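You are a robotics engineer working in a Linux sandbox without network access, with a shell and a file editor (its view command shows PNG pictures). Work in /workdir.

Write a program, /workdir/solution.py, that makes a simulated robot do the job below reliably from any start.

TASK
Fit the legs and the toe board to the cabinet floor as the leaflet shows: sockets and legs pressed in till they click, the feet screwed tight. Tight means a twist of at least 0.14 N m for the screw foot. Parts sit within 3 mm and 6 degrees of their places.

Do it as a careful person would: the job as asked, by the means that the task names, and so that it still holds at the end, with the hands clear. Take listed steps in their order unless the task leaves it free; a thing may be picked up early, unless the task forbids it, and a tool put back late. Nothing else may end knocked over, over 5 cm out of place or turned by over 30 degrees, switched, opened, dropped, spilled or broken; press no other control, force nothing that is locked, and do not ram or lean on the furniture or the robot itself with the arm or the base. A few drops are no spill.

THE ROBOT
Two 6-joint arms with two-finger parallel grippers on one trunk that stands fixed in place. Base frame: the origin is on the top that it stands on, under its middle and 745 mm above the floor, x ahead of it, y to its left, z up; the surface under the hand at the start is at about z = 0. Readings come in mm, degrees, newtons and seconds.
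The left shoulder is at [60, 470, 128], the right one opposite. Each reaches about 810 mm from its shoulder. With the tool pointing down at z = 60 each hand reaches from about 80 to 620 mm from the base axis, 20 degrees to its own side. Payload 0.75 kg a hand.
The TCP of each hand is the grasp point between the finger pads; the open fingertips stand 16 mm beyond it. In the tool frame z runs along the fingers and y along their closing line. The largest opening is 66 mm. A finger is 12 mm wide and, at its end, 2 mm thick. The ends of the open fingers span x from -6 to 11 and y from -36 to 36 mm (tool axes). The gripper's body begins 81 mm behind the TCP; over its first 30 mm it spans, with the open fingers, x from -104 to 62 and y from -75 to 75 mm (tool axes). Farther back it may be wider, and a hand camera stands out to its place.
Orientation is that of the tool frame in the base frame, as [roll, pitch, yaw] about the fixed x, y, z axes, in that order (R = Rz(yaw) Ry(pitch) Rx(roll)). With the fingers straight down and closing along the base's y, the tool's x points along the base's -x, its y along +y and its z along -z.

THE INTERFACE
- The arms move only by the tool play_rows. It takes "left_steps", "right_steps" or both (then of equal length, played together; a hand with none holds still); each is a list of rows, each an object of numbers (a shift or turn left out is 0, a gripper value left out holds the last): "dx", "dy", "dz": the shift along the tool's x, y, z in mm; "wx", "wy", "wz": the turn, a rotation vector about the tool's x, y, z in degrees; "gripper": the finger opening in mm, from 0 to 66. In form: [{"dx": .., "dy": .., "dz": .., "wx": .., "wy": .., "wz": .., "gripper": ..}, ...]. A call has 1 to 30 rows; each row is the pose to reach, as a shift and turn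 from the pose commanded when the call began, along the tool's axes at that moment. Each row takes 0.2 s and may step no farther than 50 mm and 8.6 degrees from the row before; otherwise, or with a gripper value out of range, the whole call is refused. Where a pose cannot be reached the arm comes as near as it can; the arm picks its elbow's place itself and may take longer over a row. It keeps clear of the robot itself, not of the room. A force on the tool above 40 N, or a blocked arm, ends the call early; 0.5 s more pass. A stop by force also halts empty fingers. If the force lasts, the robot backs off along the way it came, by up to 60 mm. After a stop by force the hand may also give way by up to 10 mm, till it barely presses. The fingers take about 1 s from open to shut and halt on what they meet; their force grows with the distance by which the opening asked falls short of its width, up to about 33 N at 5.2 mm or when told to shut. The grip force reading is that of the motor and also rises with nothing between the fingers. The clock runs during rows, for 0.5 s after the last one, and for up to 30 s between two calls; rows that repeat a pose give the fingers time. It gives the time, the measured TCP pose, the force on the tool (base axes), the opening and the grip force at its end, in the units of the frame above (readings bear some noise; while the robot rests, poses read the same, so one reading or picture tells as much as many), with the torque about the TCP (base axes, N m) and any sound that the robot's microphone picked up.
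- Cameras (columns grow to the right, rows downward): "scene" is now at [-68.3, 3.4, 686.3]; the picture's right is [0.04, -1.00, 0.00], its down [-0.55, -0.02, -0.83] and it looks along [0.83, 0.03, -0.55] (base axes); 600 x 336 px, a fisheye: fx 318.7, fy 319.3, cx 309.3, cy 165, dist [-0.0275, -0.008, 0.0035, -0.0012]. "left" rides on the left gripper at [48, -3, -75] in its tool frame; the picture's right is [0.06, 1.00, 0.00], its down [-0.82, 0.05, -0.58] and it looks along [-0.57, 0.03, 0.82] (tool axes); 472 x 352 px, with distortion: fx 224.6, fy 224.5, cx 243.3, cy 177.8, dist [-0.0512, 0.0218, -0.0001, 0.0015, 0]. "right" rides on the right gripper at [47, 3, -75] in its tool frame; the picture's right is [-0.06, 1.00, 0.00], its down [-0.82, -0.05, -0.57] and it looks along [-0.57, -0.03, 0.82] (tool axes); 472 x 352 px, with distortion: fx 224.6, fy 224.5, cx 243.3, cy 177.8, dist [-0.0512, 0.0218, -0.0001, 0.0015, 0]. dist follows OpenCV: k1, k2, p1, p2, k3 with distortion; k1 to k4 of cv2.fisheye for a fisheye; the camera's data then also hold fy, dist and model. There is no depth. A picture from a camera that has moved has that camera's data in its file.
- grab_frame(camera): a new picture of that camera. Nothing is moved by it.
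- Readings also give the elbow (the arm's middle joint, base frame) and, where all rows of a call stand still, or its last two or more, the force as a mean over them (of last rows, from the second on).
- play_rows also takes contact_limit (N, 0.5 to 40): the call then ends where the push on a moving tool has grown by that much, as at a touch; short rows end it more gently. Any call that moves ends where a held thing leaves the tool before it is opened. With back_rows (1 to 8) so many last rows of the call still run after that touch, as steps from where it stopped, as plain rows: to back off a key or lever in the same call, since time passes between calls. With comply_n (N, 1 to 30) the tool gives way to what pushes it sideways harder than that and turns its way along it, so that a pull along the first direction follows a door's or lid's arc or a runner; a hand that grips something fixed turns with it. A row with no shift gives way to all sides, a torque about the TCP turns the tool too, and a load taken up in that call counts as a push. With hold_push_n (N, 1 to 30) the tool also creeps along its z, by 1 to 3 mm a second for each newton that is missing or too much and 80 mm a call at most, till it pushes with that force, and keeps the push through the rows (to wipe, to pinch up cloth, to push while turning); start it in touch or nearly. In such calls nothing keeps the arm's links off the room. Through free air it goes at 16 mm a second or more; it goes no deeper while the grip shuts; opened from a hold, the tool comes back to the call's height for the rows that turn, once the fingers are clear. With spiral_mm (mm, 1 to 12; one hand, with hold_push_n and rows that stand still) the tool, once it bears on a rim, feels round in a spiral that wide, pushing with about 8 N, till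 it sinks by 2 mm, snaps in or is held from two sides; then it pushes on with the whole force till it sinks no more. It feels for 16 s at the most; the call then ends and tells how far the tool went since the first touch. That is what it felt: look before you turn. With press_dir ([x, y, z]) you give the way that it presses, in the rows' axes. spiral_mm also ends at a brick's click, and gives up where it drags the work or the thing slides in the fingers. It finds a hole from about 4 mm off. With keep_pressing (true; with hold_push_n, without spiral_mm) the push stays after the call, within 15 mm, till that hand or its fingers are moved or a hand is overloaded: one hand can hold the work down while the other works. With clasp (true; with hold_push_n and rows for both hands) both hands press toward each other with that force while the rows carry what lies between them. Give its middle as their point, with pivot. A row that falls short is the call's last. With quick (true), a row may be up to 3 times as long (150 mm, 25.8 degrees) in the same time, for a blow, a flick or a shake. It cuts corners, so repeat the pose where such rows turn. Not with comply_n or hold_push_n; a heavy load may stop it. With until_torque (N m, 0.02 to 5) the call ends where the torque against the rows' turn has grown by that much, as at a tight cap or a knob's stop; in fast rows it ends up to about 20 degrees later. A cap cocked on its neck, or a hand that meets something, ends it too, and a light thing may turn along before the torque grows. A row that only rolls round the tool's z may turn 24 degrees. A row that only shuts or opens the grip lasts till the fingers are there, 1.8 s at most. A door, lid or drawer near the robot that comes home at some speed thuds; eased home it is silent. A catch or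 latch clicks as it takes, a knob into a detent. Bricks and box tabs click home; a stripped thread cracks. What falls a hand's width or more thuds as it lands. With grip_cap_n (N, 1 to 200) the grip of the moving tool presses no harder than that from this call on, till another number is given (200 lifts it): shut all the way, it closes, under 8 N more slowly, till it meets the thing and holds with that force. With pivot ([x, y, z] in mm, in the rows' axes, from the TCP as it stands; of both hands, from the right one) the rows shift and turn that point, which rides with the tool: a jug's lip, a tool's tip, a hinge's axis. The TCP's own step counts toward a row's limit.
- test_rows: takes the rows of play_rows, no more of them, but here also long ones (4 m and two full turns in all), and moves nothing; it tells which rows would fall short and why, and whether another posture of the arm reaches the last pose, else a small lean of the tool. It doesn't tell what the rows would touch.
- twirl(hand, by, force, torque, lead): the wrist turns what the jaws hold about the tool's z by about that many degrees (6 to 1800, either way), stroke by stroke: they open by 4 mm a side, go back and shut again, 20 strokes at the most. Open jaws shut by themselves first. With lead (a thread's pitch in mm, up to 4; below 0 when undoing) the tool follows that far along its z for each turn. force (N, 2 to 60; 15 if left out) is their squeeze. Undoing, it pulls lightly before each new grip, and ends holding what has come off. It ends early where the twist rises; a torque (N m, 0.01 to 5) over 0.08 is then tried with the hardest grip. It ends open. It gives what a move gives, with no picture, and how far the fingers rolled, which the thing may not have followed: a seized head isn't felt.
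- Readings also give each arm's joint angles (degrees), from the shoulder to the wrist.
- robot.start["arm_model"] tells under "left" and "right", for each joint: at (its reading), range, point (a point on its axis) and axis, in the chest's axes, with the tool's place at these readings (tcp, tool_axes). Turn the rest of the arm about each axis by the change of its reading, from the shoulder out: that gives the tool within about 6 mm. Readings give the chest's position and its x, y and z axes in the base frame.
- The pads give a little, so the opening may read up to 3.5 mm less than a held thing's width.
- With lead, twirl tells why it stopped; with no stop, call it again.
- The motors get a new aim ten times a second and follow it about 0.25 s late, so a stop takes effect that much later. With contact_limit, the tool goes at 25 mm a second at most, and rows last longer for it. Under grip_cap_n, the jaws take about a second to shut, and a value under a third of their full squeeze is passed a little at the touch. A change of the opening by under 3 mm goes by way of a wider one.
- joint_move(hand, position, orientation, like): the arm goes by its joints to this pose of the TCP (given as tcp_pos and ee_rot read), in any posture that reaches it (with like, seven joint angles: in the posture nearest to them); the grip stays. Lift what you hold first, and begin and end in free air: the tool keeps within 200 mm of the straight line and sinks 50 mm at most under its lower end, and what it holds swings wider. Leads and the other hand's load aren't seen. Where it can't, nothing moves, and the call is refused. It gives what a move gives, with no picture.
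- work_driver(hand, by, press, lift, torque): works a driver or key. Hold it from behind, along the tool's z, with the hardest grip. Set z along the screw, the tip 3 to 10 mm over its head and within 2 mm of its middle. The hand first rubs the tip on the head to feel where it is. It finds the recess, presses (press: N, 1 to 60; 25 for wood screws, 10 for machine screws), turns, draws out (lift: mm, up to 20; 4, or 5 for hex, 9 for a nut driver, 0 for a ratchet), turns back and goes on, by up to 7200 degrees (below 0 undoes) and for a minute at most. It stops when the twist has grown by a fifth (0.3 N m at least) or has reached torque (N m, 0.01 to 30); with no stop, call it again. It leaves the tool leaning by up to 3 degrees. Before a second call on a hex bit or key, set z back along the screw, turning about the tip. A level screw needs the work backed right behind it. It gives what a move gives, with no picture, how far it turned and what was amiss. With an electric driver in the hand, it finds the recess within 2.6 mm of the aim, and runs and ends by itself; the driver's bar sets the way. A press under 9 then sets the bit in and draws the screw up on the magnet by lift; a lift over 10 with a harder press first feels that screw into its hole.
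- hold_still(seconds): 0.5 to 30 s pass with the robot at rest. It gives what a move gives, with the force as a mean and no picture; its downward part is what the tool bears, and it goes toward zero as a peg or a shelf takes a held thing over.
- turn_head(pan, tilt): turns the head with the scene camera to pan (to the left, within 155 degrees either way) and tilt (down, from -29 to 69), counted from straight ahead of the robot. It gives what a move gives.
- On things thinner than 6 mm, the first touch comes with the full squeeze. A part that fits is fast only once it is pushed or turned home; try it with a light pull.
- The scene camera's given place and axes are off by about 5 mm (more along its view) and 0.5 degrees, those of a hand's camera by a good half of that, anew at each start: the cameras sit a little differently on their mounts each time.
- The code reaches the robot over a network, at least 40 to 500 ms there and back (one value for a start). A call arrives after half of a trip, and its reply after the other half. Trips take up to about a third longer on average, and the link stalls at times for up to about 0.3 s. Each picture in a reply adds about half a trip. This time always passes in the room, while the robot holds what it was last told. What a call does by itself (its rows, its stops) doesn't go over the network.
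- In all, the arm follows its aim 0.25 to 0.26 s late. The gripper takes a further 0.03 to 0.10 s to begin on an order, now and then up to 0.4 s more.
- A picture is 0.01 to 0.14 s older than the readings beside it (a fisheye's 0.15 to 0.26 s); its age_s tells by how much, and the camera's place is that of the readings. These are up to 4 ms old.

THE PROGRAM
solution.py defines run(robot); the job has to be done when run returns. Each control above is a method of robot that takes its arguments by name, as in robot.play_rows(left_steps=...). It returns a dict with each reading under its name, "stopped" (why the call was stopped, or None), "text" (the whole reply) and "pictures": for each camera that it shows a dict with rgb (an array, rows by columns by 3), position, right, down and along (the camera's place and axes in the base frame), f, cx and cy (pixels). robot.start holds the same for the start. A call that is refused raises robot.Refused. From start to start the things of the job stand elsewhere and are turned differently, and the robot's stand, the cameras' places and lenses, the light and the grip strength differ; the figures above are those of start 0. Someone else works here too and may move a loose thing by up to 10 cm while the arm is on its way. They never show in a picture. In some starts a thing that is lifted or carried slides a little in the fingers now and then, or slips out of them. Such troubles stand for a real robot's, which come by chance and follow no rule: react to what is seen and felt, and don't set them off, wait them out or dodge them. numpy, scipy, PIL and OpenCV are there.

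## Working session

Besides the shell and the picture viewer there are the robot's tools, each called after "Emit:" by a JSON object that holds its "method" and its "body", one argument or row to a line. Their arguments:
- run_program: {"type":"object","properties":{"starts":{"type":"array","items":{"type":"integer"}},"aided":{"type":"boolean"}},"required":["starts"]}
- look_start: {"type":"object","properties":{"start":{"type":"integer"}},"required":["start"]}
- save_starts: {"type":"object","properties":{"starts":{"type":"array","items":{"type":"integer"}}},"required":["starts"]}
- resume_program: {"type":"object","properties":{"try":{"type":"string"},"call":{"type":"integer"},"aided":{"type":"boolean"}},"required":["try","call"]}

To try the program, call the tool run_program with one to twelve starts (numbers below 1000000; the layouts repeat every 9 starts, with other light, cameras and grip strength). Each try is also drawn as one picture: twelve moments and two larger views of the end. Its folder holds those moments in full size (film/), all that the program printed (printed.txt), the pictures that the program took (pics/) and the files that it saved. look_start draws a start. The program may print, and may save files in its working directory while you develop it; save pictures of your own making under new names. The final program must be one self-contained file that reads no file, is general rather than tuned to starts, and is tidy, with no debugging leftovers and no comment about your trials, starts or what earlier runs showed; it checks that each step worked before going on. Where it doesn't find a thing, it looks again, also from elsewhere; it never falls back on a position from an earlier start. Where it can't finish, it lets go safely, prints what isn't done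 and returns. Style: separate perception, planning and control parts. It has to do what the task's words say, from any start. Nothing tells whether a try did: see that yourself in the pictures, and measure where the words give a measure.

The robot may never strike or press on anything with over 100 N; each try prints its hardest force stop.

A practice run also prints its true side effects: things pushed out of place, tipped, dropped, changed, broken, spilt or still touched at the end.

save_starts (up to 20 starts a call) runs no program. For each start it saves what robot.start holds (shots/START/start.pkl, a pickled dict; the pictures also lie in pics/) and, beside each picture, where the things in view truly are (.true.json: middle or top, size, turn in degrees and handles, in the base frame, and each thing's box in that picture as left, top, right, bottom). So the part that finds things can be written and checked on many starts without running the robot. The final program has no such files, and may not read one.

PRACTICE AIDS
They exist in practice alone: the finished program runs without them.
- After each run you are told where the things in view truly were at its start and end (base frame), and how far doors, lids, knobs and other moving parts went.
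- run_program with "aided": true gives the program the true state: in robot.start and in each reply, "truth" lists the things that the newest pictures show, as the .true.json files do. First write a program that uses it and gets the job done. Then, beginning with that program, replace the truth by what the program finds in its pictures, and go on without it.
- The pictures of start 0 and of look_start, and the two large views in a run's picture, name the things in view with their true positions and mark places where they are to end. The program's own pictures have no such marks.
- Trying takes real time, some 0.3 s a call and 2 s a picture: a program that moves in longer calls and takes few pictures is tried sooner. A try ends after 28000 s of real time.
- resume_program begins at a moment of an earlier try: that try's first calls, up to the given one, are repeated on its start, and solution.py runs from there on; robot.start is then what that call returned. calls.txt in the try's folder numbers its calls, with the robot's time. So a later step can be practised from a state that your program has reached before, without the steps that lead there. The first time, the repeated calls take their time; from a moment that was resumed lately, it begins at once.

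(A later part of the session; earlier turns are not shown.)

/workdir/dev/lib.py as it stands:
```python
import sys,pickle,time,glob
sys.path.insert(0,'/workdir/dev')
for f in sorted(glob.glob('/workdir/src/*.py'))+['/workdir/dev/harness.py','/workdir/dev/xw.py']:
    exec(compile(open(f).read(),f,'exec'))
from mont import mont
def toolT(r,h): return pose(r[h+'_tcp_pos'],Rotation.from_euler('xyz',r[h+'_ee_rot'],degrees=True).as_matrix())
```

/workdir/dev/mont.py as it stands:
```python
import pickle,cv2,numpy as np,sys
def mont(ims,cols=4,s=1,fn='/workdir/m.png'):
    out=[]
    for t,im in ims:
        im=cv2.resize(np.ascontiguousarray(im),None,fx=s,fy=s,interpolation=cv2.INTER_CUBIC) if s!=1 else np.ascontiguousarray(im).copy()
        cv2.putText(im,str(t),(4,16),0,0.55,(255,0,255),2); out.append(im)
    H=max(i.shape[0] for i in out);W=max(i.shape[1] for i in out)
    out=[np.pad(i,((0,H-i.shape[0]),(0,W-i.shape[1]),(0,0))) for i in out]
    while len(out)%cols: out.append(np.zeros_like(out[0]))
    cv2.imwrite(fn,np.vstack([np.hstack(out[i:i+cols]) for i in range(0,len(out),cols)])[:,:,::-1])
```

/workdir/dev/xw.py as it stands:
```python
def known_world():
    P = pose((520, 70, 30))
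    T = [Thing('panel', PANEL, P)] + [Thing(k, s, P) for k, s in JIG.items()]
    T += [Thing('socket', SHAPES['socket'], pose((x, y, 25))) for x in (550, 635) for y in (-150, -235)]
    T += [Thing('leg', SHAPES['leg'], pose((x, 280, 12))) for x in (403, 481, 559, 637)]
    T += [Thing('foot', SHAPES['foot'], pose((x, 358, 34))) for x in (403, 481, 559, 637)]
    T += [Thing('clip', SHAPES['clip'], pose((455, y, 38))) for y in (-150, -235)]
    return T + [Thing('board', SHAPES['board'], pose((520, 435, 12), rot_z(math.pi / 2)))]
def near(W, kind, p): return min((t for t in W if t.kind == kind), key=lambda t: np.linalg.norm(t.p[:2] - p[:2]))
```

```bash
cd /workdir; sed -n 95,135p src/i_skills.py; cat dev/harness.py dev/trace.py dev/x9.py dev/xdrop.py dev/x10.py
```

```text
            if scene.missing():
                self.examine(place)
        self.searches += 1

    # ----- looking with a hand -----

    def calibrate(self, hand):
        """Shows the hand camera the jig from several sides, to learn where the fingers truly are."""
        arm, side = self.use(hand), np.sign(self.arms[hand].chain.shoulder[1])
        tour = [((-100, 230, 170), -15, 0), ((-80, 140, 140), 45, 8), ((10, 150, 130), -30, 32), ((-40, 50, 110), 10, 42),
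                ((-60, 260, 150), 20, 15), ((40, 230, 140), 0, 30), ((-90, 180, 150), -40, 5)]
        views = []
        for point, azimuth, tilt in tour:
            point = apply(self.scene.frame, np.multiply(point, [1, side, 1]))
            azimuth = math.atan2(*(point - arm.chain.shoulder)[1::-1]) + side * math.radians(azimuth)
            goal = leaning(point, azimuth, math.radians(tilt))
            if len(views) < 4 and np.isfinite(effort(arm.chain, goal[None], OPEN, self.scene.things())[0]):
                self.go(arm, goal, OPEN, lowest=0 if views else 220)
                fit = arm.look(self.scene, draws=4000)
                if fit.support() > 0.4:
                    views.append((fit.view, arm.opening))
                    arm.set_mount(fit_mount(views, arm.read_mount))
        if len(views) < 3:
            raise Trouble(f"the {hand} hand's camera does not recognise the jig")

    def examine(self, place):
        """Looks closely for the missing parts round a place, in each search from another side."""
        scene = self.scene
        ring = place + np.array([rot_z(angle) @ (40 * AHEAD + 10 * UP) for angle in np.arange(0, 6.2, 0.5)])
        views = self.planner.viewpoints(ring, idle=self.parked)[:3]
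        if views:
            hand, tool = views[self.searches % len(views)]
            self.go(self.use(hand), tool, OPEN, lowest=130)
            view = self.arms[hand].look(scene).view
            finder = Finder(view, scene.jig, scene.easels + scene.parts)
            for part in finder.find(scene.missing(), (place[:2] - 100, place[:2] + 100), scene.vacancies()):
                second_opinion(Fit(view, finder.things, wanted=[part]).solve(), part, spread(4, 8), ())
                if part.support > SEEN + 0.05:
                    part.doubt = spread(2.5, 3)
                    scene.parts.append(part)



# ---- development harness ----
import pickle as _pk, os as _os, sys as _sys, traceback as _tb, time as _tm
np.set_printoptions(precision=2, suppress=True, linewidth=220)
class TimeUp(Exception): pass
class Rec:
    def __init__(s, robot):
        s._r = robot; s.start = robot.start; s.Refused = robot.Refused; s.log = []; s.n = 0; s.truth = None; s.t = 0; s.job = None; s.spy = 0; s.limit = 1e9
    def __getattr__(s, name):
        if name.startswith('_'): raise AttributeError(name)
        f = getattr(s._r, name)
        def call(**k):
            if s.t > s.limit: raise TimeUp()
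            s.n += 1
            r = f(**k)
            s.t = r.get('time_s', s.t)
            if 'truth' in r and r['truth']: s.truth = r['truth']
            s.log.append((s.n, name, k, {a: b for a, b in r.items() if a != 'text' or r.get('stopped') or r.get('heard')}))
            return r
        return call
    def __getstate__(s): return {}
class _P(_pk.Pickler):
    def persistent_id(s, o):
        if isinstance(o, Rec): return 'robot'
        if isinstance(o, type) and globals().get(o.__name__) is o and o.__name__ not in ('Rotation',): return 'class:' + o.__name__
        for tab in ('SHAPES', 'JIG'):
            for k, v in globals()[tab].items():
                if o is v: return tab + ':' + k
        if o is PANEL: return 'class:PANEL'
class _U(_pk.Unpickler):
    def persistent_load(s, i):
        if i == 'robot': return s.robot
        a, b = i.split(':')
        return globals()[b] if a == 'class' else globals()[a][b]
def checkpoint(robot, obj, tag=''):
    with open(f'state_{robot.n}.pkl', 'wb') as f: _P(f).dump((robot.n, obj))
def restore(robot, fn):
    with open(fn, 'rb') as f:
        u = _U(f); u.robot = robot; robot.n, obj = u.load()
    return obj
def draw(v, fit, s=2, gam=0.8):
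    im = cv2.resize((255 * (np.clip(v.rgb, 0, 255) / 255) ** gam).astype(np.uint8), None, fx=s, fy=s, interpolation=cv2.INTER_CUBIC)
    cs, _ = cv2.findContours(cv2.resize(v.mask.astype(np.uint8), None, fx=s, fy=s), cv2.RETR_LIST, cv2.CHAIN_APPROX_SIMPLE); cv2.drawContours(im, cs, -1, (0, 255, 255), 1)
    for f in (fit if isinstance(fit, list) else [fit]):
        if f is None or f.edges is None or len(f.edges.owner) == 0: continue
        uv, n = f.edges.in_picture(f.view)
        for p, m in zip(uv, f.matched):
            cv2.circle(im, tuple(int(c) for c in np.round(((p + 0.5) * s - 0.5) * 16)), 20, (0, 255, 0) if m > 0.3 else (255, 0, 0), -1, cv2.LINE_AA, 4)
    return np.ascontiguousarray(im[::-1, ::-1]) if not v.fisheye else im
def shot(robot, fit, tag=''):
    cv2.imwrite(f'fit_{robot.n:04d}{tag}.jpg', draw(fit.view, fit)[:, :, ::-1], [1, 92])
def tw(t): return np.r_[t[:3], np.degrees(t[3:])].round(2)
def run(robot):
    rec = Rec(robot)
    try:
        main(rec)
    except TimeUp:
        print('time up')
    except Exception:
        print(_tb.format_exc()[-900:])
    finally:
        print('cpu', round(_tm.process_time()), 'time', rec.t, 'calls', rec.n)
        with open('log.pkl', 'wb') as f: _pk.dump(rec.log, f)


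# ---- tracing ----
ROB = [None]; DEPTH = [0]
def now(): return ROB[0].t
def true_of(th):
    """aided: the true origin, yaw and tilt of the part nearest to th, in the program's world"""
    r = ROB[0]; word = {'clip': 'clip', 'socket': 'socket', 'leg': 'cabinet leg', 'foot': 'foot', 'board': 'board'}.get(th.kind)
    c = [t for t in (r.truth or []) if word and word in t['name']]
    if not c or not getattr(r, 'job', None) or not r.job.scene.jig: return ''
    B = pose((520, 70, 30)) @ inverse(r.job.scene.frame); m = apply(B, th.middle)
    t = min(c, key=lambda t: np.linalg.norm(np.array(t['centre']) - m))
    return f"est-true {(m - t['centre']).round(1)} true {t['centre']} y{t['yaw']} t{t['tilt']}"
def wp(p):
    j = ROB[0].job
    return (apply(pose((520, 70, 30)) @ inverse(j.scene.frame), p) if j.scene.jig else np.asarray(p)).round(1)
def say(*a): print(f'{ROB[0].n:4d} {now():5.0f} ' + ' ' * DEPTH[0] + ' '.join(str(x) for x in a))
def trace(cls, name, before=None, after=None):
    f = getattr(cls, name)
    def g(s, *a, **k):
        if before: say(name, before(s, *a, **k))
        DEPTH[0] += 1
        try: r = f(s, *a, **k)
        except Trouble as e:
            DEPTH[0] -= 1
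            if not getattr(e, 'told', 0): say('!!', name, type(e).__name__, e); e.told = 1
            raise
        DEPTH[0] -= 1
        if after:
            text = after(s, r, *a, **k)
            if not (isinstance(text, str) and text == ''): say(name + '>', text)
        return r
    setattr(cls, name, g)
def pd(th): return f"{th.kind} {wp(th.p)} lean {np.degrees(th.T[:2, 2]).round(1)}" + ('' if th.kind in ROUND else f" yaw {math.degrees(yaw_of(inverse(ROB[0].job.scene.frame) @ th.T)):.1f}")
def look_after(s, fit, scene, free=(), draws=0):
    shot(ROB[0], fit)
    ROB[0].log.append((ROB[0].n, 'state', {}, dict(hand=s.hand, cam=fit.view.T, tool=s.T, mount=s.mount, opening=s.opening, W=[(t.kind, t.T.copy()) for t in scene.things()], free=[scene.things().index(t) for t in free])))
    return f"{s.hand[0]} {tw(fit.state[:6]).round(1)} sup {fit.support():.2f}/{len(fit.found())} " + ' | '.join(f"{pd(t)} {fit.support(t):.2f}/{len(fit.found(t))} {true_of(t)}" for t in free)
def tool_desc(arm, T):
    d = T[:3, 3] - arm.chain.shoulder
    return f"tilt {math.degrees(math.acos(-T[2, 2])):.0f} daz {math.degrees(wrap(math.atan2(T[1, 1], T[0, 1]) - math.pi / 2 - math.atan2(d[1], d[0]))):.0f}"
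trace(Arm, 'look', None, look_after)
trace(Arm, 'settle', None, lambda s, r, goal, a, h, point=PAD, **k: (apply(s.T, point) - apply(goal, point)).round(1))
trace(Arm, 'bear', None, lambda s, r, goal, push, *a: f"{push} miss {(apply(s.T, PAD) - apply(goal, PAD)).round(1)} z {s.load.p[2] if s.load else 0:.1f} F {s.force} w {s.opening} {s.sounds}")
trace(Arm, 'resync', None, lambda s, r: s.in_step)
trace(Worker, 'take_hold', lambda s, m: f"{m.hand} cost {m.cost:.1f} {pd(m.part)} {tool_desc(s.arms[m.hand], m.part.T @ m.grasp)}", lambda s, arm, m: f"w {arm.opening} miss {(apply(arm.T, PAD) - apply(m.part.T @ m.grasp, PAD)).round(1)}")
trace(Worker, 'put_down', lambda s, arm, T: f"{wp(T[:3, 3])} z-axis {T[:3, 2].round(1)} {tool_desc(arm, T @ inverse(arm.hold))}")
trace(Worker, 'put_in', lambda s, arm, T, h: f"{wp(T[:3, 3])} {tool_desc(arm, T @ inverse(arm.hold))}")
trace(Worker, 'reseat', lambda s, part, T, h: pd(part))
trace(Worker, 'free_hand', lambda s, arm: f"{arm.hand} {arm.load and pd(arm.load)} w {arm.opening}")
trace(Worker, 'screw', lambda s, foot, seat: pd(foot))
trace(Scout, 'regard', lambda s, part: pd(part), lambda s, r, part: f"{pd(part)} {part.support:.2f} {true_of(part)}")
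trace(Scout, 'examine', lambda s, place: wp(place), lambda s, r, place: f"missing {s.scene.missing()} last {pd(s.scene.parts[-1])} {s.scene.parts[-1].support:.2f} {true_of(s.scene.parts[-1])}")
trace(Scout, 'glance', None, lambda s, r, *a: (cv2.imwrite(f'fit_{ROB[0].n:04d}.jpg', draw(r.view, Fit(r.view, s.scene.things(), wanted=s.scene.easels + s.scene.parts).solve())[:, :, ::-1]), f"easel {[(wp(e.p), round(e.support, 2)) for e in s.scene.easels]} missing {s.scene.missing()}")[1])
trace(Scout, 'survey', None, lambda s, r: f"{s.scene.frame[:3, 3].round()} missing {s.scene.missing()}")
trace(Scout, 'calibrate', None, lambda s, r, h: tw(gap(s.arms[h].mount, s.arms[h].read_mount)))
trace(Finder, 'find', None, lambda s, r, wanted, area, seats=None: '' if seats is None else [f"{pd(t)} z{t.T[2, 2]:.2f} sup {t.support:.2f}" for t in r])
_second = second_opinion
def second_opinion(fit, thing, doubt, starts):
    T = thing.T; _second(fit, thing, doubt, starts)
    if thing.T is not T: say('  second opinion', pd(thing), f'{thing.support:.2f}', true_of(thing))
def stroke_after(s, r, arm, centre, tilt, start, end, push):
    o = f"{np.degrees([tilt, start, end, r[0]]).round()} push {push} stop {r[1]} miss {(apply(arm.T, PAD) - centre).round(1)} {arm.sounds}"
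    if ROB[0].truth and getattr(ROB[0], 'spy', 0) and push:
        o += stack(arm, centre)
    return o
trace(Worker, 'stroke', None, stroke_after)
for _v in ('fit', 'tighten', 'align'): trace(Job, _v, lambda s, k, h: f'==== {k} {h}', lambda s, r, k, h: checkpoint(ROB[0], s, f'{k} {h}') or 'ok')
def start_no(): return int(_os.getcwd().rsplit('start', 1)[1].split('_')[0])
def new_job(robot):
    ROB[0] = robot; robot.job = Job(robot); return robot.job
def resume_job(robot, fn, call=None):
    ROB[0] = robot; job = robot.job = restore(robot, '/workdir/runs/' + fn)
    if call is not None:
        robot.n = call
        for arm in job.worker.arms.values():
            arm.take(robot.start); arm.aim = arm.q.copy(); arm.in_step = False
    robot.truth = robot.start.get('truth'); robot.t = robot.start.get('time_s', 0)
    return job
def stack(arm, centre):
    r = ROB[0]; r.grab_frame(camera=arm.hand)
    d = {t['name'].split()[-1][:3]: t for t in r.truth if np.hypot(*(np.array(t['centre']) - wp(centre))[:2]) < 25}
    y = lambda k: d[k]['yaw'] if k in d else float('nan')
    return f"leg {y('leg'):.0f} foot-leg {(y('foo') - y('leg') + 180) % 360 - 180:.0f} leg-soc {(y('leg') - y('soc') + 180) % 360 - 180:.0f} clip {y('cli'):.0f} foot {d.get('foo', {}).get('centre')}"


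def main(robot):
    job = new_job(robot); robot.spy = 1
    job.run()


DROPS = {}
_go = Scout.go
def go_and_drop(s, arm, goal, opening=None, lowest=0.0):
    kind = arm.load and arm.load.kind
    plan = DROPS.get(kind)
    if plan and plan.pop(0):
        path = s.planner.route(arm.hand, arm.q, goal, arm.opening, s.scene.things(arm.load), [apply(arm.hold, arm.load.shape.skin)], lowest)
        k = int(np.random.default_rng(start_no() + ROB[0].n).uniform(0.1, 0.9) * len(path)); part, spread_ = arm.load, arm.spread
        arm.follow(path[:k + 1], rest=0)
        arm.load = None
        arm.follow(list(path[k:k + 3]), grip=OPEN, rest=1); part.T = arm.T @ arm.hold
        arm.shut(); arm.load = part; arm.spread = spread_; arm.in_step = False
        say('DROPPED', kind, wp(part.p), arm.sounds)
        if ROB[0].truth is not None:
            ROB[0].grab_frame(camera='scene')
            word = {'leg': 'cabinet leg'}.get(kind, kind)
            say('   now', [(t['centre'], t['yaw'], t['tilt']) for t in ROB[0].truth if word in t['name']])
        raise Trouble('dropped on purpose')
    return _go(s, arm, goal, opening, lowest)
Scout.go = go_and_drop
def fits(*spec): return [('fit', k, h) for k, hs in spec for h in hs]


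def redo_board(job, count):
    w = job.worker
    for i in range(count):
        board = job.scene.fitted.pop(('board', 0)); seat = job.scene.seat('board', 0)
        move = job.planner.nudge(board, seat)
        arm = w.take_hold(move)
        arm.glide(shifted(arm.T, 55 * UP), 6)
        w.put_in(arm, seat @ pose(R=rot_z(wrap(yaw_of(board.T) - yaw_of(seat)) - wrap(yaw_of(board.T) - yaw_of(seat), math.pi))), 0)
        job.align('board', 0)
def main(robot):
    job = new_job(robot); robot.spy = 1; robot.limit = 620
    n = start_no() // 9 - 11
    base = fits(('socket', (0, 1)), ('leg', (1, 0)), ('clip', (0, 1)))
    if n < 3:
        job.run(base + (fits(('foot', (1, 0))) if n else []) + fits(('board', (0,))) + [('align', 'board', 0)])
        redo_board(job, 4)
    elif n == 3:
        DROPS.update(socket=[1, 0, 0, 0, 1, 0, 0, 0, 1, 0, 0, 0, 1]); job.run(fits(('socket', (2, 0, 3, 1))))
    elif n == 4:
        DROPS.update(leg=[1, 0, 0, 0, 0, 1, 0, 0, 0, 1, 0, 0, 0, 1]); job.run(fits(('socket', (3, 1)), ('leg', (3, 1)), ('socket', (0,)), ('leg', (0,))))
    elif n == 5:
        DROPS.update(leg=[0, 1, 0, 0, 0, 1, 0, 0, 1, 0, 0, 1], socket=[0, 1, 0, 0, 0, 1]); job.run(fits(('socket', (2, 0)), ('leg', (2, 0))))
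    elif n == 6:
        DROPS.update(clip=[1, 0, 1, 0, 1, 0, 0, 0, 1]); job.run(fits(('socket', (1,)), ('leg', (1,)), ('clip', (1,)), ('socket', (0,)), ('leg', (0,)), ('clip', (0,))))
    elif n == 7:
        DROPS.update(foot=[1, 0, 1, 0, 1, 0, 0, 0, 1]); job.run(fits(('socket', (0,)), ('leg', (0,)), ('foot', (0,)), ('socket', (1,)), ('leg', (1,)), ('foot', (1,))))
    elif n == 8:
        job.run(fits(('socket', (2,)), ('leg', (2,))) + [('tighten', 'foot', 2), ('align', 'foot', 2)])
    elif n == 9:
        job.run(fits(('socket', (3,)), ('leg', (3,))) + [('tighten', 'foot', 3), ('align', 'foot', 3)])
    elif n == 10:
        job.run(fits(('socket', (1,)), ('leg', (1,)), ('clip', (1,))) + [('tighten', 'foot', 1), ('align', 'clip', 1), ('align', 'foot', 1)])
    elif n == 11:
        job.run(fits(('socket', (0,)), ('leg', (0,)), ('clip', (0,))) + [('tighten', 'foot', 0), ('align', 'clip', 0), ('align', 'foot', 0)])
```

```bash
cd /workdir; ls runs | tail -14; cat dev/t41.py; cat dev/t40.py; cat dev/t37.py; cat dev/t35.py; cat dev/t42.py
```

```text
014_start8
015_start1
016_start112
016_start123
016_start127
016_start137
016_start151
016_start156
016_start167
016_start177
016_start188
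016_start190
016_start205
016_start99
import pickle,sys,re,numpy as np
from scipy.spatial.transform import Rotation as Ro
np.set_printoptions(precision=2,suppress=True,linewidth=220)
for run in sys.argv[1:]:
    L=pickle.load(open(f'/workdir/runs/{run}/log.pkl','rb')); print(run); out=[]
    for n,name,k,r in L:
        if name=='play_rows':
            h='left' if 'left_steps' in k else 'right'; rows=k[h+'_steps']
            w=np.linalg.norm([rows[-1].get(x,0) for x in('wx','wy','wz')])
            if 43<r[h+'_grip_width']<48 and w>30 and np.linalg.norm([rows[-1][x] for x in('dx','dy','dz')])<25:
                R=Ro.from_euler('xyz',r[h+'_ee_rot'],degrees=True).as_matrix(); F=np.array(r[h+'_wrist_force']); M=np.array(r[h+'_moment'])
                Mz=(M-np.cross(R@[3.5,0,10],F)/1000)[2]
                out.append(f"{Mz:.2f}"+('P' if 'until_torque' in k else '')+('s' if r['stopped'] else '')+(f"(F{F[2]:.0f})" if 'until_torque' in k else ''))
    print(' '.join(out))
import pickle,sys,numpy as np
np.set_printoptions(precision=1,suppress=True,linewidth=220)
L=pickle.load(open(f'/workdir/runs/{sys.argv[1]}/log.pkl','rb')); a,b=int(sys.argv[2]),int(sys.argv[3])
for n,name,k,r in L:
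    if a<=n<=b and name in('play_rows','joint_move'):
        h='left' if 'left_steps' in k or k.get('hand')=='left' else 'right'
        rows=k.get(h+'_steps',[{}])
        print(n,r['time_s'],len(rows),np.array([rows[-1].get(x,0) for x in('dx','dy','dz','wx','wy','wz')]),'pos',r[h+'_tcp_pos'],r[h+'_ee_rot'],'q',r[h+'_joint angles'],'F',r[h+'_wrist_force'],'M',r[h+'_moment'],r.get('text','')[:150] )
exec(open('t35.py').read().split("if __name__")[0])
import functools
KIND=sys.argv[1]
cases=[]
for run in sorted(glob.glob('../runs/014_start*')):
    run=run.split('/')[-1]; log=pickle.load(open(f'../runs/{run}/log.pkl','rb'))
    for e in log:
        if e[1]=='state' and e[3]['free'] and e[3]['W'][e[3]['free'][0]][0]==KIND:
            st=e[3]; pic=[x for x in log if x[0]==e[0] and x[1]=='grab_frame'][0][3]
            v=View(pic['pictures'][st['hand']]); v.T=st['cam']; mask_fingers(v,st['mount'],st['opening'])
            cases.append((run,e[0],v,st,pic['truth']))
def evaluate(shape,show=False):
    sup=[];err=[];ims=[]
    for run,n,v,st,truth in cases:
        W=[Thing(k,shape if k==KIND else {**SHAPES,**JIG,'panel':PANEL}[k],T) for k,T in st['W']]; t=W[st['free'][0]]; t.doubt=spread(1.5,1.5)
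        f=Fit(v,W,free=[t],wanted=[t]).solve(); sup.append(f.support(t))
        m=apply(pose((520,70,30))@inverse(W[0].T),t.middle); err.append(min((m-x['centre'] for x in truth),key=np.linalg.norm))
        if show: ims.append((f'{run} {n}',draw(v,f)[200:704,270:680]))
    if show: mont(ims[:15],5,0.95)
    return np.array(sup),np.array(err)
def leg(ri=12.3,zb=63,top=68,band=60.2,ro=16.1,inner='brass',r=16):
    return Shape(Lathe([(0,0,'steel'),(r,0,'steel'),(r,band,'brass'),(ro,band,'brass'),(ro,top,'brass'),(ri,top,inner),(ri,zb,'cavity'),(ri,30,'cavity'),(0,30,'cavity')]))
def rep(tag,shape):
    s,e=evaluate(shape); print(tag,f'{s.mean():.3f} min {s.min():.2f}','err',e.mean(0),e.std(0),flush=True)
if len(sys.argv)>2: exec(sys.argv[2])
exec(open('lib.py').read())
def state_view(run,n):
    log=pickle.load(open(f'/workdir/runs/{run}/log.pkl','rb'))
    r=[e for e in log if e[0]==n]; pic=[e for e in r if e[1]=='grab_frame'][0][3]; st=[e for e in r if e[1]=='state'][0][3]
    v=View(pic['pictures'][st['hand']]); v.T=st['cam']; mask_fingers(v,st['mount'],st['opening'])
    W=[Thing(k,{**SHAPES,**JIG,'panel':PANEL}[k],T) for k,T in st['W']]
    return v,W,st,pic
if __name__=='__main__' and len(sys.argv)>1:
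  ims=[]
  for n in (197,198,213):
    v,W,st,pic=state_view('014_start0',n)
    clip=[t for t in W if t.kind=='clip' and t.p[2]>50][0]; T0=clip.T
    clip.doubt=spread(1,(1,1,8)); o=[]
    for a in range(-60,61,20):
        clip.T=T0; s=refit(v,W,clip,(math.radians(a),)); o.append((a,round(s,2),round(math.degrees(yaw_of(clip.T)))))
    print(n,o)
    clip.T=T0; refit(v,W,clip,np.radians(np.arange(0,360,20)))
    ims.append((str(n),draw(v,Fit(v,W,wanted=[clip]).solve())))
  mont(ims,3,0.7)
exec(open('lib.py').read())
RUNS=sorted(r.split('/')[-1] for r in glob.glob('../runs/016_start*'))
EY={0:25,1:58,2:20,3:-11,4:61,5:123,6:187,7:137,8:172}
ST=pickle.load(open('../shots/0/start.pkl','rb'))
def head_views(r):
    log=[e for e in pickle.load(open(f'../runs/{r}/log.pkl','rb')) if e[1]!='state']
    for i,e in enumerate(log):
        if e[1]=='grab_frame' and e[2]['camera']=='scene' and log[i-1][1]=='hold_still':
            v=View(e[3]['pictures']['scene']); rep=log[i-1][3]
            for h,sg in (('left',np.ones(6)),('right',np.array([-1,1,1,-1,1,-1]))):
                c=Chain(ST,h); q=np.radians(rep[h+'_joint angles'])[JOINTS]*sg; m,rad=arm_balls(c,q,66.)
                v.hide(np.vstack([m,c.shoulder-60*UP]),np.r_[rad+20,120])
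            yield e[0],v,e[3].get('truth')
if __name__=='__main__' and len(sys.argv)>1:
  for r in sys.argv[1:]:
    for n,v,_ in head_views(r):
        P=find_panel(v)
        if P is None: print(r,n,'NO PANEL'); continue
        F=Finder(v,jig_at(P),[]); B=pose((520,70,30))@inverse(P); o=[]
        for T in F.guesses('easel',RESTS['easel'],EASEL_AREA)[:12]:
            T=F.polished('easel',T)
            if F.rating('easel',T)[1]>0.1:
                e=F.sharpened('easel',T); o.append((round(F.merit(e)/1e3),*apply(B,e.p).round()[:2].astype(int).tolist(),round(math.degrees(yaw_of(B@e.T))),round(e.support,2)))
        print(r,n,EY[int(r.split('start')[1])%9],[tuple(float(x) for x in a) for a in sorted(set(o))[::-1][:5]])
```

```bash
cd /workdir; cat dev/mock.py; cat dev/lib.py
```

```text
"""usage: mock.py extra.py start [slip spec]; runs in /tmp/mock/000_startN"""
import sys,os,pickle,glob,time
d=f'/tmp/mock/000_start{sys.argv[2]}'; os.makedirs(d,exist_ok=True); [os.remove(f) for f in glob.glob(d+'/*')]
for f in sorted(glob.glob('/workdir/src/*.py'))+['/workdir/dev/harness.py','/workdir/dev/trace.py','/workdir/dev/xw.py',sys.argv[1]]:
    exec(compile(open(f).read(),f,'exec'))
os.chdir(d)
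NAMES={'socket':'leg socket','leg':'cabinet leg','foot':'screw foot','clip':'toe clip','board':'short toe board'}
class Fake:
    class Refused(Exception): pass
    def __init__(s,seed,events):
        s.start=pickle.load(open('/workdir/shots/0/start.pkl','rb')); s.rng=np.random.default_rng(seed); s.t=0; s.events=events; s.carry=0
        s.W=known_world()+[Thing('easel',SHAPES['easel'],pose((177,{6:187,8:172}.get(seed%9,25),0)))]
        s.a={h:Arm(s,h) for h in ('left','right')}; s.true={h:Chain(s.start,h) for h in s.a}; s.held={h:None for h in s.a}; s.fixed=set()
        for h,a in s.a.items(): s.true[h].errors=s.rng.normal(size=18)*Chain.FIRST_DOUBT*np.r_[np.ones(12)*0.5,np.zeros(6)]
        s.head=(2.1,33.5); s.start['pictures']={k:dict(v) for k,v in s.start['pictures'].items()}
    def reply(s,stopped=None,heard=None):
        r={'stopped':stopped,'time_s':s.t,'text':''}
        if heard: r['heard']=heard
        for h,a in s.a.items():
            T=a.chain.links(a.q)[0]
            r.update({h+'_grip_width':round(a.opening,1),h+'_wrist_force':[0,0,0],h+'_moment':[0,0,0],h+'_tcp_pos':T[:3,3].round(1).tolist(),
              h+'_ee_rot':Rotation.from_matrix(T[:3,:3]).as_euler('xyz',degrees=True).round(1).tolist(),h+'_joint angles':np.insert(np.degrees(a.q*a.signs),2,0).round(1).tolist()})
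        return r
    def floor(s,th):
        """lowest origin z, and whether that is a seat"""
        for hx,hy in HOLES:
            c=np.array([520+hx+(CHANNEL_X if th.kind=='board' else 0),70+(0 if th.kind=='board' else hy)]); H=HANDLING[th.kind]; s.c=c; off=np.linalg.norm(th.p[:2]-c)
            if off<2.5 or off<8 and th.p[2]<30+H.seat+H.entry-3 or th in s.fixed and off<60: return 30+H.seat-getattr(th,'down',0),True
            if off<10: return 30+H.seat+H.entry,False
        top,i=tops_under(s.W[:8],th.p[None,:2]); nest=NESTS.get(th.kind,('',0))
        return top[0]+(nest[1] if s.W[i[0]].kind==nest[0] and th.T[2,2]>0.95 else stand_height(th.kind,th.T[:3,:3])),False
    def drop(s,h,rest=None,shift=(0,0),yaw=0):
        th=s.held[h][0]; s.held[h]=None
        if rest is not None:
            th.T=pose(th.p+[*shift,0],attitude(rest,yaw)); top=tops_under(s.W[:8],th.middle[None,:2])[0][0]; th.T[2,3]=top+stand_height(th.kind,th.T[:3,:3]); return
        z,seat=s.floor(th)
        if th.T[2,2]>0.97: th.T=pose(th.p,swing(th.T[:3,2],UP)@th.T[:3,:3])
        th.T[2,3]=z
        if seat: s.fixed.add(th)
        elif th.kind=='clip' and th.T[2,2]>0.99: th.T=th.T@TIPPING['clip']
    def play_rows(s,until_torque=None,**k):
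        h='left' if 'left_steps' in k else 'right'; a=s.a[h]; rows=k[h+'_steps']; O=a.chain.links(a.aim)[0]; heard=None; prev=O; assert 0<len(rows)<=30
        for n,r in enumerate(rows):
            T=O@pose([r['dx'],r['dy'],r['dz']],rot(np.radians([r['wx'],r['wy'],r['wz']]))); g=gap(T,prev); prev=T
            if np.linalg.norm(g[:3])>50 or np.degrees(np.linalg.norm(g[3:]))>8.6: raise s.Refused('row too long')
            a.aim=a.chain.solve(T); assert np.isfinite(a.aim).all(); s.t+=0.2
            load=a.chain.weight_torques(a.aim); play=(a.PLAY+a.PLAY_UNDER_LOAD*np.abs(load))*s.rng.uniform(0.8,1.2,6); eq=a.aim+a.SAG*load
            a.q=np.clip(a.q,eq-play,eq+play); tool=s.true[h].tool(a.q)
            if s.held[h]:
                th,H=s.held[h]; old=th.T; th.T=tool@H; z,seat=s.floor(th)
                if th in s.fixed and th.kind=='foot':
                    th.down=min(8.5,getattr(th,'down',0)-wrap(yaw_of(th.T)-yaw_of(old))/2/math.pi*2.83); th.T[2,3]=113-th.down
                    if until_torque and th.down>=8.5 and n>3: a.aim=a.q.copy(); return s.reply('the torque grew')
                elif th.p[2]<z:
                    if seat and z-th.p[2]>8 and th.kind in('socket','leg') and th not in s.fixed: heard='snap'; s.fixed.add(th)
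                    a.q=s.true[h].solve(shifted(tool,(z-th.p[2])*UP)); th.T[2,3]=z
                if seat and th.kind!='board' and th.p[2]<30+HANDLING[th.kind].seat+HANDLING[th.kind].entry-3:
                    d=np.r_[s.c-th.p[:2],0]; d*=max(0,1-0.7/(1e-9+np.linalg.norm(d))); th.T=pose(th.p+d,swing(th.T[:3,2],UP)@th.T[:3,:3]); a.q=s.true[h].solve(th.T@inverse(H))
                    if th.kind=='foot' and abs(yaw_of(th.T)-yaw_of(old))>0.01 and getattr(th,'down',0)>=8.5:
                        for c in s.W:
                            if c.kind=='clip' and np.linalg.norm(c.p[:2]-th.p[:2])<5: c.T=c.T@pose(R=rot_z(-0.04))
                ev=s.events.get(s.carry)
                if ev and np.linalg.norm(th.p-s.origin)>ev[0]:
                    del s.events[s.carry]
                    if ev[1]=='slide': s.held[h]=(th,nudged(H,np.array(ev[2])))
                    else: s.drop(h,*ev[1:]); a.opening=0; a.aim=a.q.copy(); print('DROPPED',th.kind,th.p); return s.reply('the held thing left the tool')
                others=[t for t in s.W if t is not th]; tool=s.true[h].tool(a.q)
            else: others=s.W
            m,rad=arm_balls(s.true[h],a.q,a.opening); c=clearance(m,rad,others)
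            if c<-2 and not getattr(s,'warned',0)>s.t-3: print('   COLLISION',h,round(float(c),1),[t.kind for t in others if clearance(m,rad,[t])<-2],tool[:3,3]); s.warned=s.t
            if 'gripper' in r:
                if r['gripper']<5 and not s.held[h]:
                    ys=np.linspace(-33,33,67); width=lambda t:(t.distance(apply(tool,PAD+ys[:,None]*LEFT))<0.5).sum()
                    c=sorted([t for t in s.W[8:-1] if t.distance(apply(tool,PAD))<1],key=lambda t:-width(t)); a.opening=0; s.t+=1
                    if c:
                        th=c[0]; H=inverse(tool)@th.T; ys=np.linspace(-33,33,67); ins=ys[th.distance(apply(tool,PAD+ys[:,None]*LEFT))<0.5]; H[1,3]-=ins.mean(); s.held[h]=(th,H); a.opening=np.ptp(ins)-1; s.origin=th.p.copy(); s.carry+=th not in s.fixed
                elif r['gripper']>=5:
                    if s.held[h]: s.drop(h); s.t+=1
                    a.opening=r['gripper']
        s.t+=0.8; return s.reply(heard=heard)
    def joint_move(s,hand,position,orientation,like):
        a=s.a[hand]; a.aim=a.chain.solve(pose(position,Rotation.from_euler('xyz',orientation,degrees=True).as_matrix())); s.t+=1; return s.reply()
    def turn_head(s,pan,tilt): s.head=(pan,tilt); s.t+=1; return s.reply()
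    def hold_still(s,seconds): s.t+=seconds; return s.reply()
    def grab_frame(s,camera):
        p=dict(s.start['pictures'][camera]); s.t+=0.4
        if camera=='scene':
            R=rot_z(math.radians(s.head[0]))@rot([0,math.radians(s.head[1]),0])@np.array([[0,0,1],[-1,0,0],[0,-1,0.]]); C=pose(p['position'],R); true=nudged(C,np.r_[3,-4,2,0.005,-0.006,0.004])
        else: a=s.a[camera]; C=a.chain.links(a.q)[0]@a.read_mount; true=s.true[camera].tool(a.q)@a.read_mount
        p.update(position=C[:3,3],right=C[:3,0],down=C[:3,1],along=C[:3,2]); v=View(p); v.T=true
        k=1 if camera=='scene' else 2; u,w=np.meshgrid(np.arange(0,v.width,k)+(k-1)/2,np.arange(0,v.height,k)+(k-1)/2)
        _,c,i=cast(s.W,true[:3,3],v.rays(np.stack([u,w],-1))); c[i<0]=(110,85,60); im=cv2.resize(c.reshape(*u.shape,3),(v.width,v.height))
        if camera!='scene':
            for pts,_ in finger_lines(a.opening,slice(None)): cv2.fillPoly(im,[np.round(v.pixels(apply(inverse(a.read_mount),pts))*16).astype(np.int32)],(46,45,46),cv2.LINE_AA,4)
        p['rgb']=np.clip(im+s.rng.normal(size=im.shape)*2,0,255).astype(np.uint8)
        return {'pictures':{camera:p},'truth':[dict(name=NAMES[t.kind],centre=t.middle.round().tolist(),yaw=round(math.degrees(yaw_of(t.T))),tilt=round(math.degrees(lean_of(t.T)))) for t in s.W[8:-1]]}
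F=Fake(int(sys.argv[2]),eval(sys.argv[3]) if len(sys.argv)>3 else {})
run(F)
print('END',[(t.kind[:2],*t.p.round().astype(int).tolist()) for t in F.W[8:-1]])
import sys,pickle,time,glob
sys.path.insert(0,'/workdir/dev')
for f in sorted(glob.glob('/workdir/src/*.py'))+['/workdir/dev/harness.py','/workdir/dev/xw.py']:
    exec(compile(open(f).read(),f,'exec'))
from mont import mont
def toolT(r,h): return pose(r[h+'_tcp_pos'],Rotation.from_euler('xyz',r[h+'_ee_rot'],degrees=True).as_matrix())
```

```bash
cd /workdir; python3 dev/t41.py 016_start177 016_start188 016_start190 016_start205; for r in 177 188 190 205; do echo == $r; grep -E "stroke>|screw|!!|trouble" runs/016_start$r/printed.txt | cut -c1-230 | tail -22; done
```

```text
016_start177
0.32 0.27 0.28 0.33 0.28 0.24 0.24 0.29 0.31 0.32 0.28 0.43P(F20) 0.36P(F16) 0.39P(F18) 0.36 0.44P(F15) -0.25Ps(F-2) -0.13Ps(F-2) 0.36P(F14) 0.39P(F15) 0.36 0.43P(F17) 0.37P(F16) 0.41P(F16) 0.35 -0.25Ps(F-0)
016_start188
0.31 0.30 0.26 0.28 0.30 0.32 0.29 0.30 0.30 0.32 0.32 0.31 0.24 0.49P(F20) -0.35Ps(F-2) -0.12Ps(F-1) 0.35 0.40 0.28 -0.13Ps(F-0) -0.05Ps(F1) 0.46P(F20) 0.35 0.36 -0.31Ps(F-2) -0.20Ps(F-3) -0.12Ps(F-3)
016_start190
0.27 0.25 0.26 0.30 0.27 0.26 0.32 0.11 0.39P(F20) -0.20Ps(F-1) -0.10Ps(F-2) -0.14Ps(F-2)
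016_start205
0.13 0.08 0.07 0.04 0.11 0.11 0.05 -0.10Ps(F4) -0.22Ps(F6) -0.21Ps(F7)
== 177
 155   343   stroke> [ 48.   2. -93.  94.] push 22.0 stop False miss [ -0.4   1.4 -13. ] []leg -24 foot-leg -40 leg-soc -47 clip nan foot [605.0, 175.0, 102.0]
 162   364   stroke> [ 48.   2. -93.  94.] push 22.0 stop False miss [ -0.3   1.6 -11.2] []leg -101 foot-leg -41 leg-soc -47 clip nan foot [605.0, 175.0, 102.0]
 164   366  !! screw Trouble the foot is not felt to be tight
trouble: the foot is not felt to be tight
 169   376  screw foot [605.1 174.9 104.3] lean [-0.   0.1]
 176   393   stroke> [ 48.  -8. -82.  74.] push 0 stop False miss [-0.  -1.1  0.4] []
 183   409   stroke> [ 48.   2. -93.  94.] push 22.0 stop False miss [ -1.3   0.7 -11.3] []leg 104 foot-leg -40 leg-soc -47 clip nan foot [604.0, 175.0, 102.0]
 191   424   stroke> [ 48.   2. -93.  13.] push 22.0 stop True miss [ 1.3 -0.4  3.5] []leg 93 foot-leg -41 leg-soc -46 clip nan foot [603.0, 176.0, 103.0]
 201   440   stroke> [ 48.   2. -93.  25.] push 22.0 stop True miss [-2.5 -0.5  3.6] []leg 69 foot-leg -41 leg-soc -47 clip nan foot [601.0, 177.0, 103.0]
 210   462   stroke> [ 48.   2. -93.  95.] push 22.0 stop False miss [-1.6 -4.7 -2.5] []leg -25 foot-leg -40 leg-soc -47 clip nan foot [604.0, 176.0, 102.0]
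 219   486   stroke> [ 48.   2. -93.  95.] push 22.0 stop False miss [-1.   0.3 -4.1] []leg -119 foot-leg -40 leg-soc -47 clip nan foot [605.0, 175.0, 102.0]
 221   489  !! screw Trouble the foot is not felt to be tight
trouble: the foot is not felt to be tight
 227   500  screw foot [605.1 174.8 104.3] lean [ 0.2 -0.2]
 235   518   stroke> [ 48.  -6. -84.  78.] push 0 stop False miss [ 0.3  0.2 -0.3] []
 242   538   stroke> [ 48.   2. -93.  94.] push 22.0 stop False miss [-0.5  1.7 -8.1] []leg 79 foot-leg -41 leg-soc -47 clip nan foot [604.0, 176.0, 102.0]
 250   560   stroke> [ 48.   2. -93.  95.] push 22.0 stop False miss [ -1.1   0.9 -13.6] []leg 0 foot-leg -40 leg-soc -47 clip nan foot [604.0, 176.0, 102.0]
 257   580   stroke> [ 48.   2. -93.  95.] push 22.0 stop False miss [ -1.    0.9 -13.9] []leg -75 foot-leg -41 leg-soc -47 clip nan foot [604.0, 176.0, 102.0]
 259   582  !! screw Trouble the foot is not felt to be tight
trouble: the foot is not felt to be tight
 264   592  screw foot [605.2 174.9 104.3] lean [-0.   0.1]
 272   610   stroke> [ 42. -20. -70.  50.] push 0 stop False miss [-0.   1.  -0.5] []
== 188
 140   320   stroke> [54. 79. -1. 80.] push 0 stop False miss [ 0.6 -0.7 -0.1] ['snap']
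 144   328   stroke> [54. 64. 14. 50.] push 0 stop False miss [0.8 0.5 1.4] ['snap']
 151   344   stroke> [54. 79. -1. 79.] push 22.0 stop False miss [-1.5  1.9 -0.8] ['snap']leg -21 foot-leg 40 leg-soc -99 clip nan foot [604.0, -34.0, 102.0]
 159   359   stroke> [54. 79. -1. 10.] push 22.0 stop True miss [-0.9 -0.4  7.1] ['snap']leg -30 foot-leg 41 leg-soc -99 clip nan foot [604.0, -35.0, 102.0]
 168   376   stroke> [54. 79. -1. 38.] push 22.0 stop True miss [-1.2  0.6  6.2] ['snap']leg -67 foot-leg 41 leg-soc -99 clip nan foot [603.0, -36.0, 102.0]
 173   386   !! stroke Trouble the fingers shut to 0 mm on the foot
trouble: the fingers shut to 0 mm on the foot
 181   402  screw foot [604.3 -35.2 114.1] lean [0.2 0.7]
 188   420   stroke> [54. 79. -1. 80.] push 0 stop False miss [-0.2  1.  -1.3] ['snap']
 192   430   stroke> [54. 79. -1. 80.] push 0 stop False miss [ 0.4 -0.5  1.2] ['snap']
 196   438   stroke> [54. 56. 22. 33.] push 0 stop False miss [ 0.7 -0.8  0.5] ['snap']
 204   454   stroke> [54. 79. -1. 39.] push 22.0 stop True miss [-1.5  0.6  6.6] ['snap']leg 64 foot-leg 40 leg-soc -99 clip nan foot [604.0, -35.0, 102.0]
 215   477   stroke> [54. 79. -1. 40.] push 22.0 stop True miss [-2.  -1.  -2.4] ['snap']leg 24 foot-leg 41 leg-soc -99 clip nan foot [604.0, -35.0, 102.0]
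 225   502   stroke> [54. 79. -1. 79.] push 22.0 stop False miss [-0.1  1.1 17.1] ['snap']leg -55 foot-leg 41 leg-soc -100 clip nan foot [604.0, -35.0, 102.0]
 230   512   !! stroke Trouble the fingers shut to 0 mm on the foot
trouble: the fingers shut to 0 mm on the foot
 238   528  screw foot [603.1 -37.1 105.5] lean [-0.9  0.3]
 245   546   stroke> [54. 79. -1. 80.] push 0 stop False miss [0.2 1.3 1.5] ['snap']
 249   556   stroke> [54. 66. 12. 55.] push 0 stop False miss [0.6 0.1 0.3] ['snap']
 257   570   stroke> [54. 79. -1. 15.] push 22.0 stop True miss [-0.9  1.5  6. ] ['snap']leg 157 foot-leg 41 leg-soc -100 clip nan foot [604.0, -35.0, 102.0]
 268   591   stroke> [54. 79. -1. 30.] push 22.0 stop True miss [-0.3 -0.7  0.3] ['snap']leg 128 foot-leg 41 leg-soc -99 clip nan foot [604.0, -36.0, 102.0]
 277   608   stroke> [54. 79. -1. 35.] push 22.0 stop True miss [ 0.4 -0.8  3. ] ['snap']leg 94 foot-leg 41 leg-soc -99 clip nan foot [604.0, -37.0, 102.0]
== 190
 104   182  screw foot [474.7 -34.4 113.7] lean [-0.1  0.4]
 112   205   stroke> [ 42. 116. -24. 140.] push 0 stop False miss [ 0.8  0.5 -1.6] []
 116   216   stroke> [ 42. 116. -24. 140.] push 0 stop False miss [ 0.1  0.4 -1.6] []
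 120   229   stroke> [ 42. 116. -24. 140.] push 0 stop False miss [ 0.2 -0.5 -2.1] []
 124   241   stroke> [ 42. 116. -24. 140.] push 0 stop False miss [ 0.1 -0.4 -0.8] []
 128   253   stroke> [ 42. 116. -24. 140.] push 0 stop False miss [ 0.7 -0.2 -1.4] []
 132   265   stroke> [ 42. 116. -24. 140.] push 0 stop False miss [ 0.3 -0.1 -1.1] []
 136   277   stroke> [ 42. 116. -24. 140.] push 0 stop False miss [ 0.8 -0.5 -0.4] []
 140   284   stroke> [42. 62. 30. 31.] push 0 stop False miss [ 1.1 -0.1  0.6] []
 147   299   stroke> [ 42.  96.  -4. 100.] push 22.0 stop False miss [ 0.4  0.6 -1. ] []leg 54 foot-leg -56 leg-soc -31 clip 87 foot [474.0, -34.0, 102.0]
 155   315   stroke> [42. 96. -4. 38.] push 22.0 stop True miss [ 0.1 -0.8  3.5] []leg 17 foot-leg -57 leg-soc -32 clip 82 foot [474.0, -36.0, 102.0]
 165   332   stroke> [42. 96. -4. 48.] push 22.0 stop True miss [-0.5 -1.5  0.8] []leg -29 foot-leg -57 leg-soc -31 clip 76 foot [473.0, -38.0, 103.0]
 175   350   stroke> [42. 96. -4. 46.] push 22.0 stop True miss [ 0.2 -1.5  0.3] []leg -75 foot-leg -57 leg-soc -31 clip 42 foot [472.0, -40.0, 103.0]
== 205
 131   224  screw foot [475.3 174.8 114. ] lean [-0.4 -0. ]
 139   246   stroke> [   0.  130. -195.  324.] push 0 stop False miss [-0.1  0.6 -1.2] []
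 145   270   stroke> [   0.  130. -195.  325.] push 0 stop False miss [-1.3  0.4 -2.9] []
 151   292   stroke> [   0.  130. -195.  325.] push 0 stop False miss [ 0.3  0.4 -2.6] []
 155   302   stroke> [  0. -14. -52.  37.] push 0 stop False miss [-0.3  0.7 -0. ] []
 163   318   stroke> [  0.  17. -83.  77.] push 22.0 stop True miss [ 2.1 -0.3  5.7] []leg 78 foot-leg 6 leg-soc -48 clip 92 foot [474.0, 176.0, 102.0]
 172   330   stroke> [  0.  17. -83.   3.] push 22.0 stop True miss [ 1.2 -0.6  4.8] []leg 79 foot-leg 3 leg-soc -49 clip 92 foot [474.0, 175.0, 102.0]
 182   342   stroke> [  0.  17. -83.   3.] push 22.0 stop True miss [ 2.  -0.8  3.6] []leg 78 foot-leg 2 leg-soc -48 clip 91 foot [475.0, 175.0, 102.0]
```

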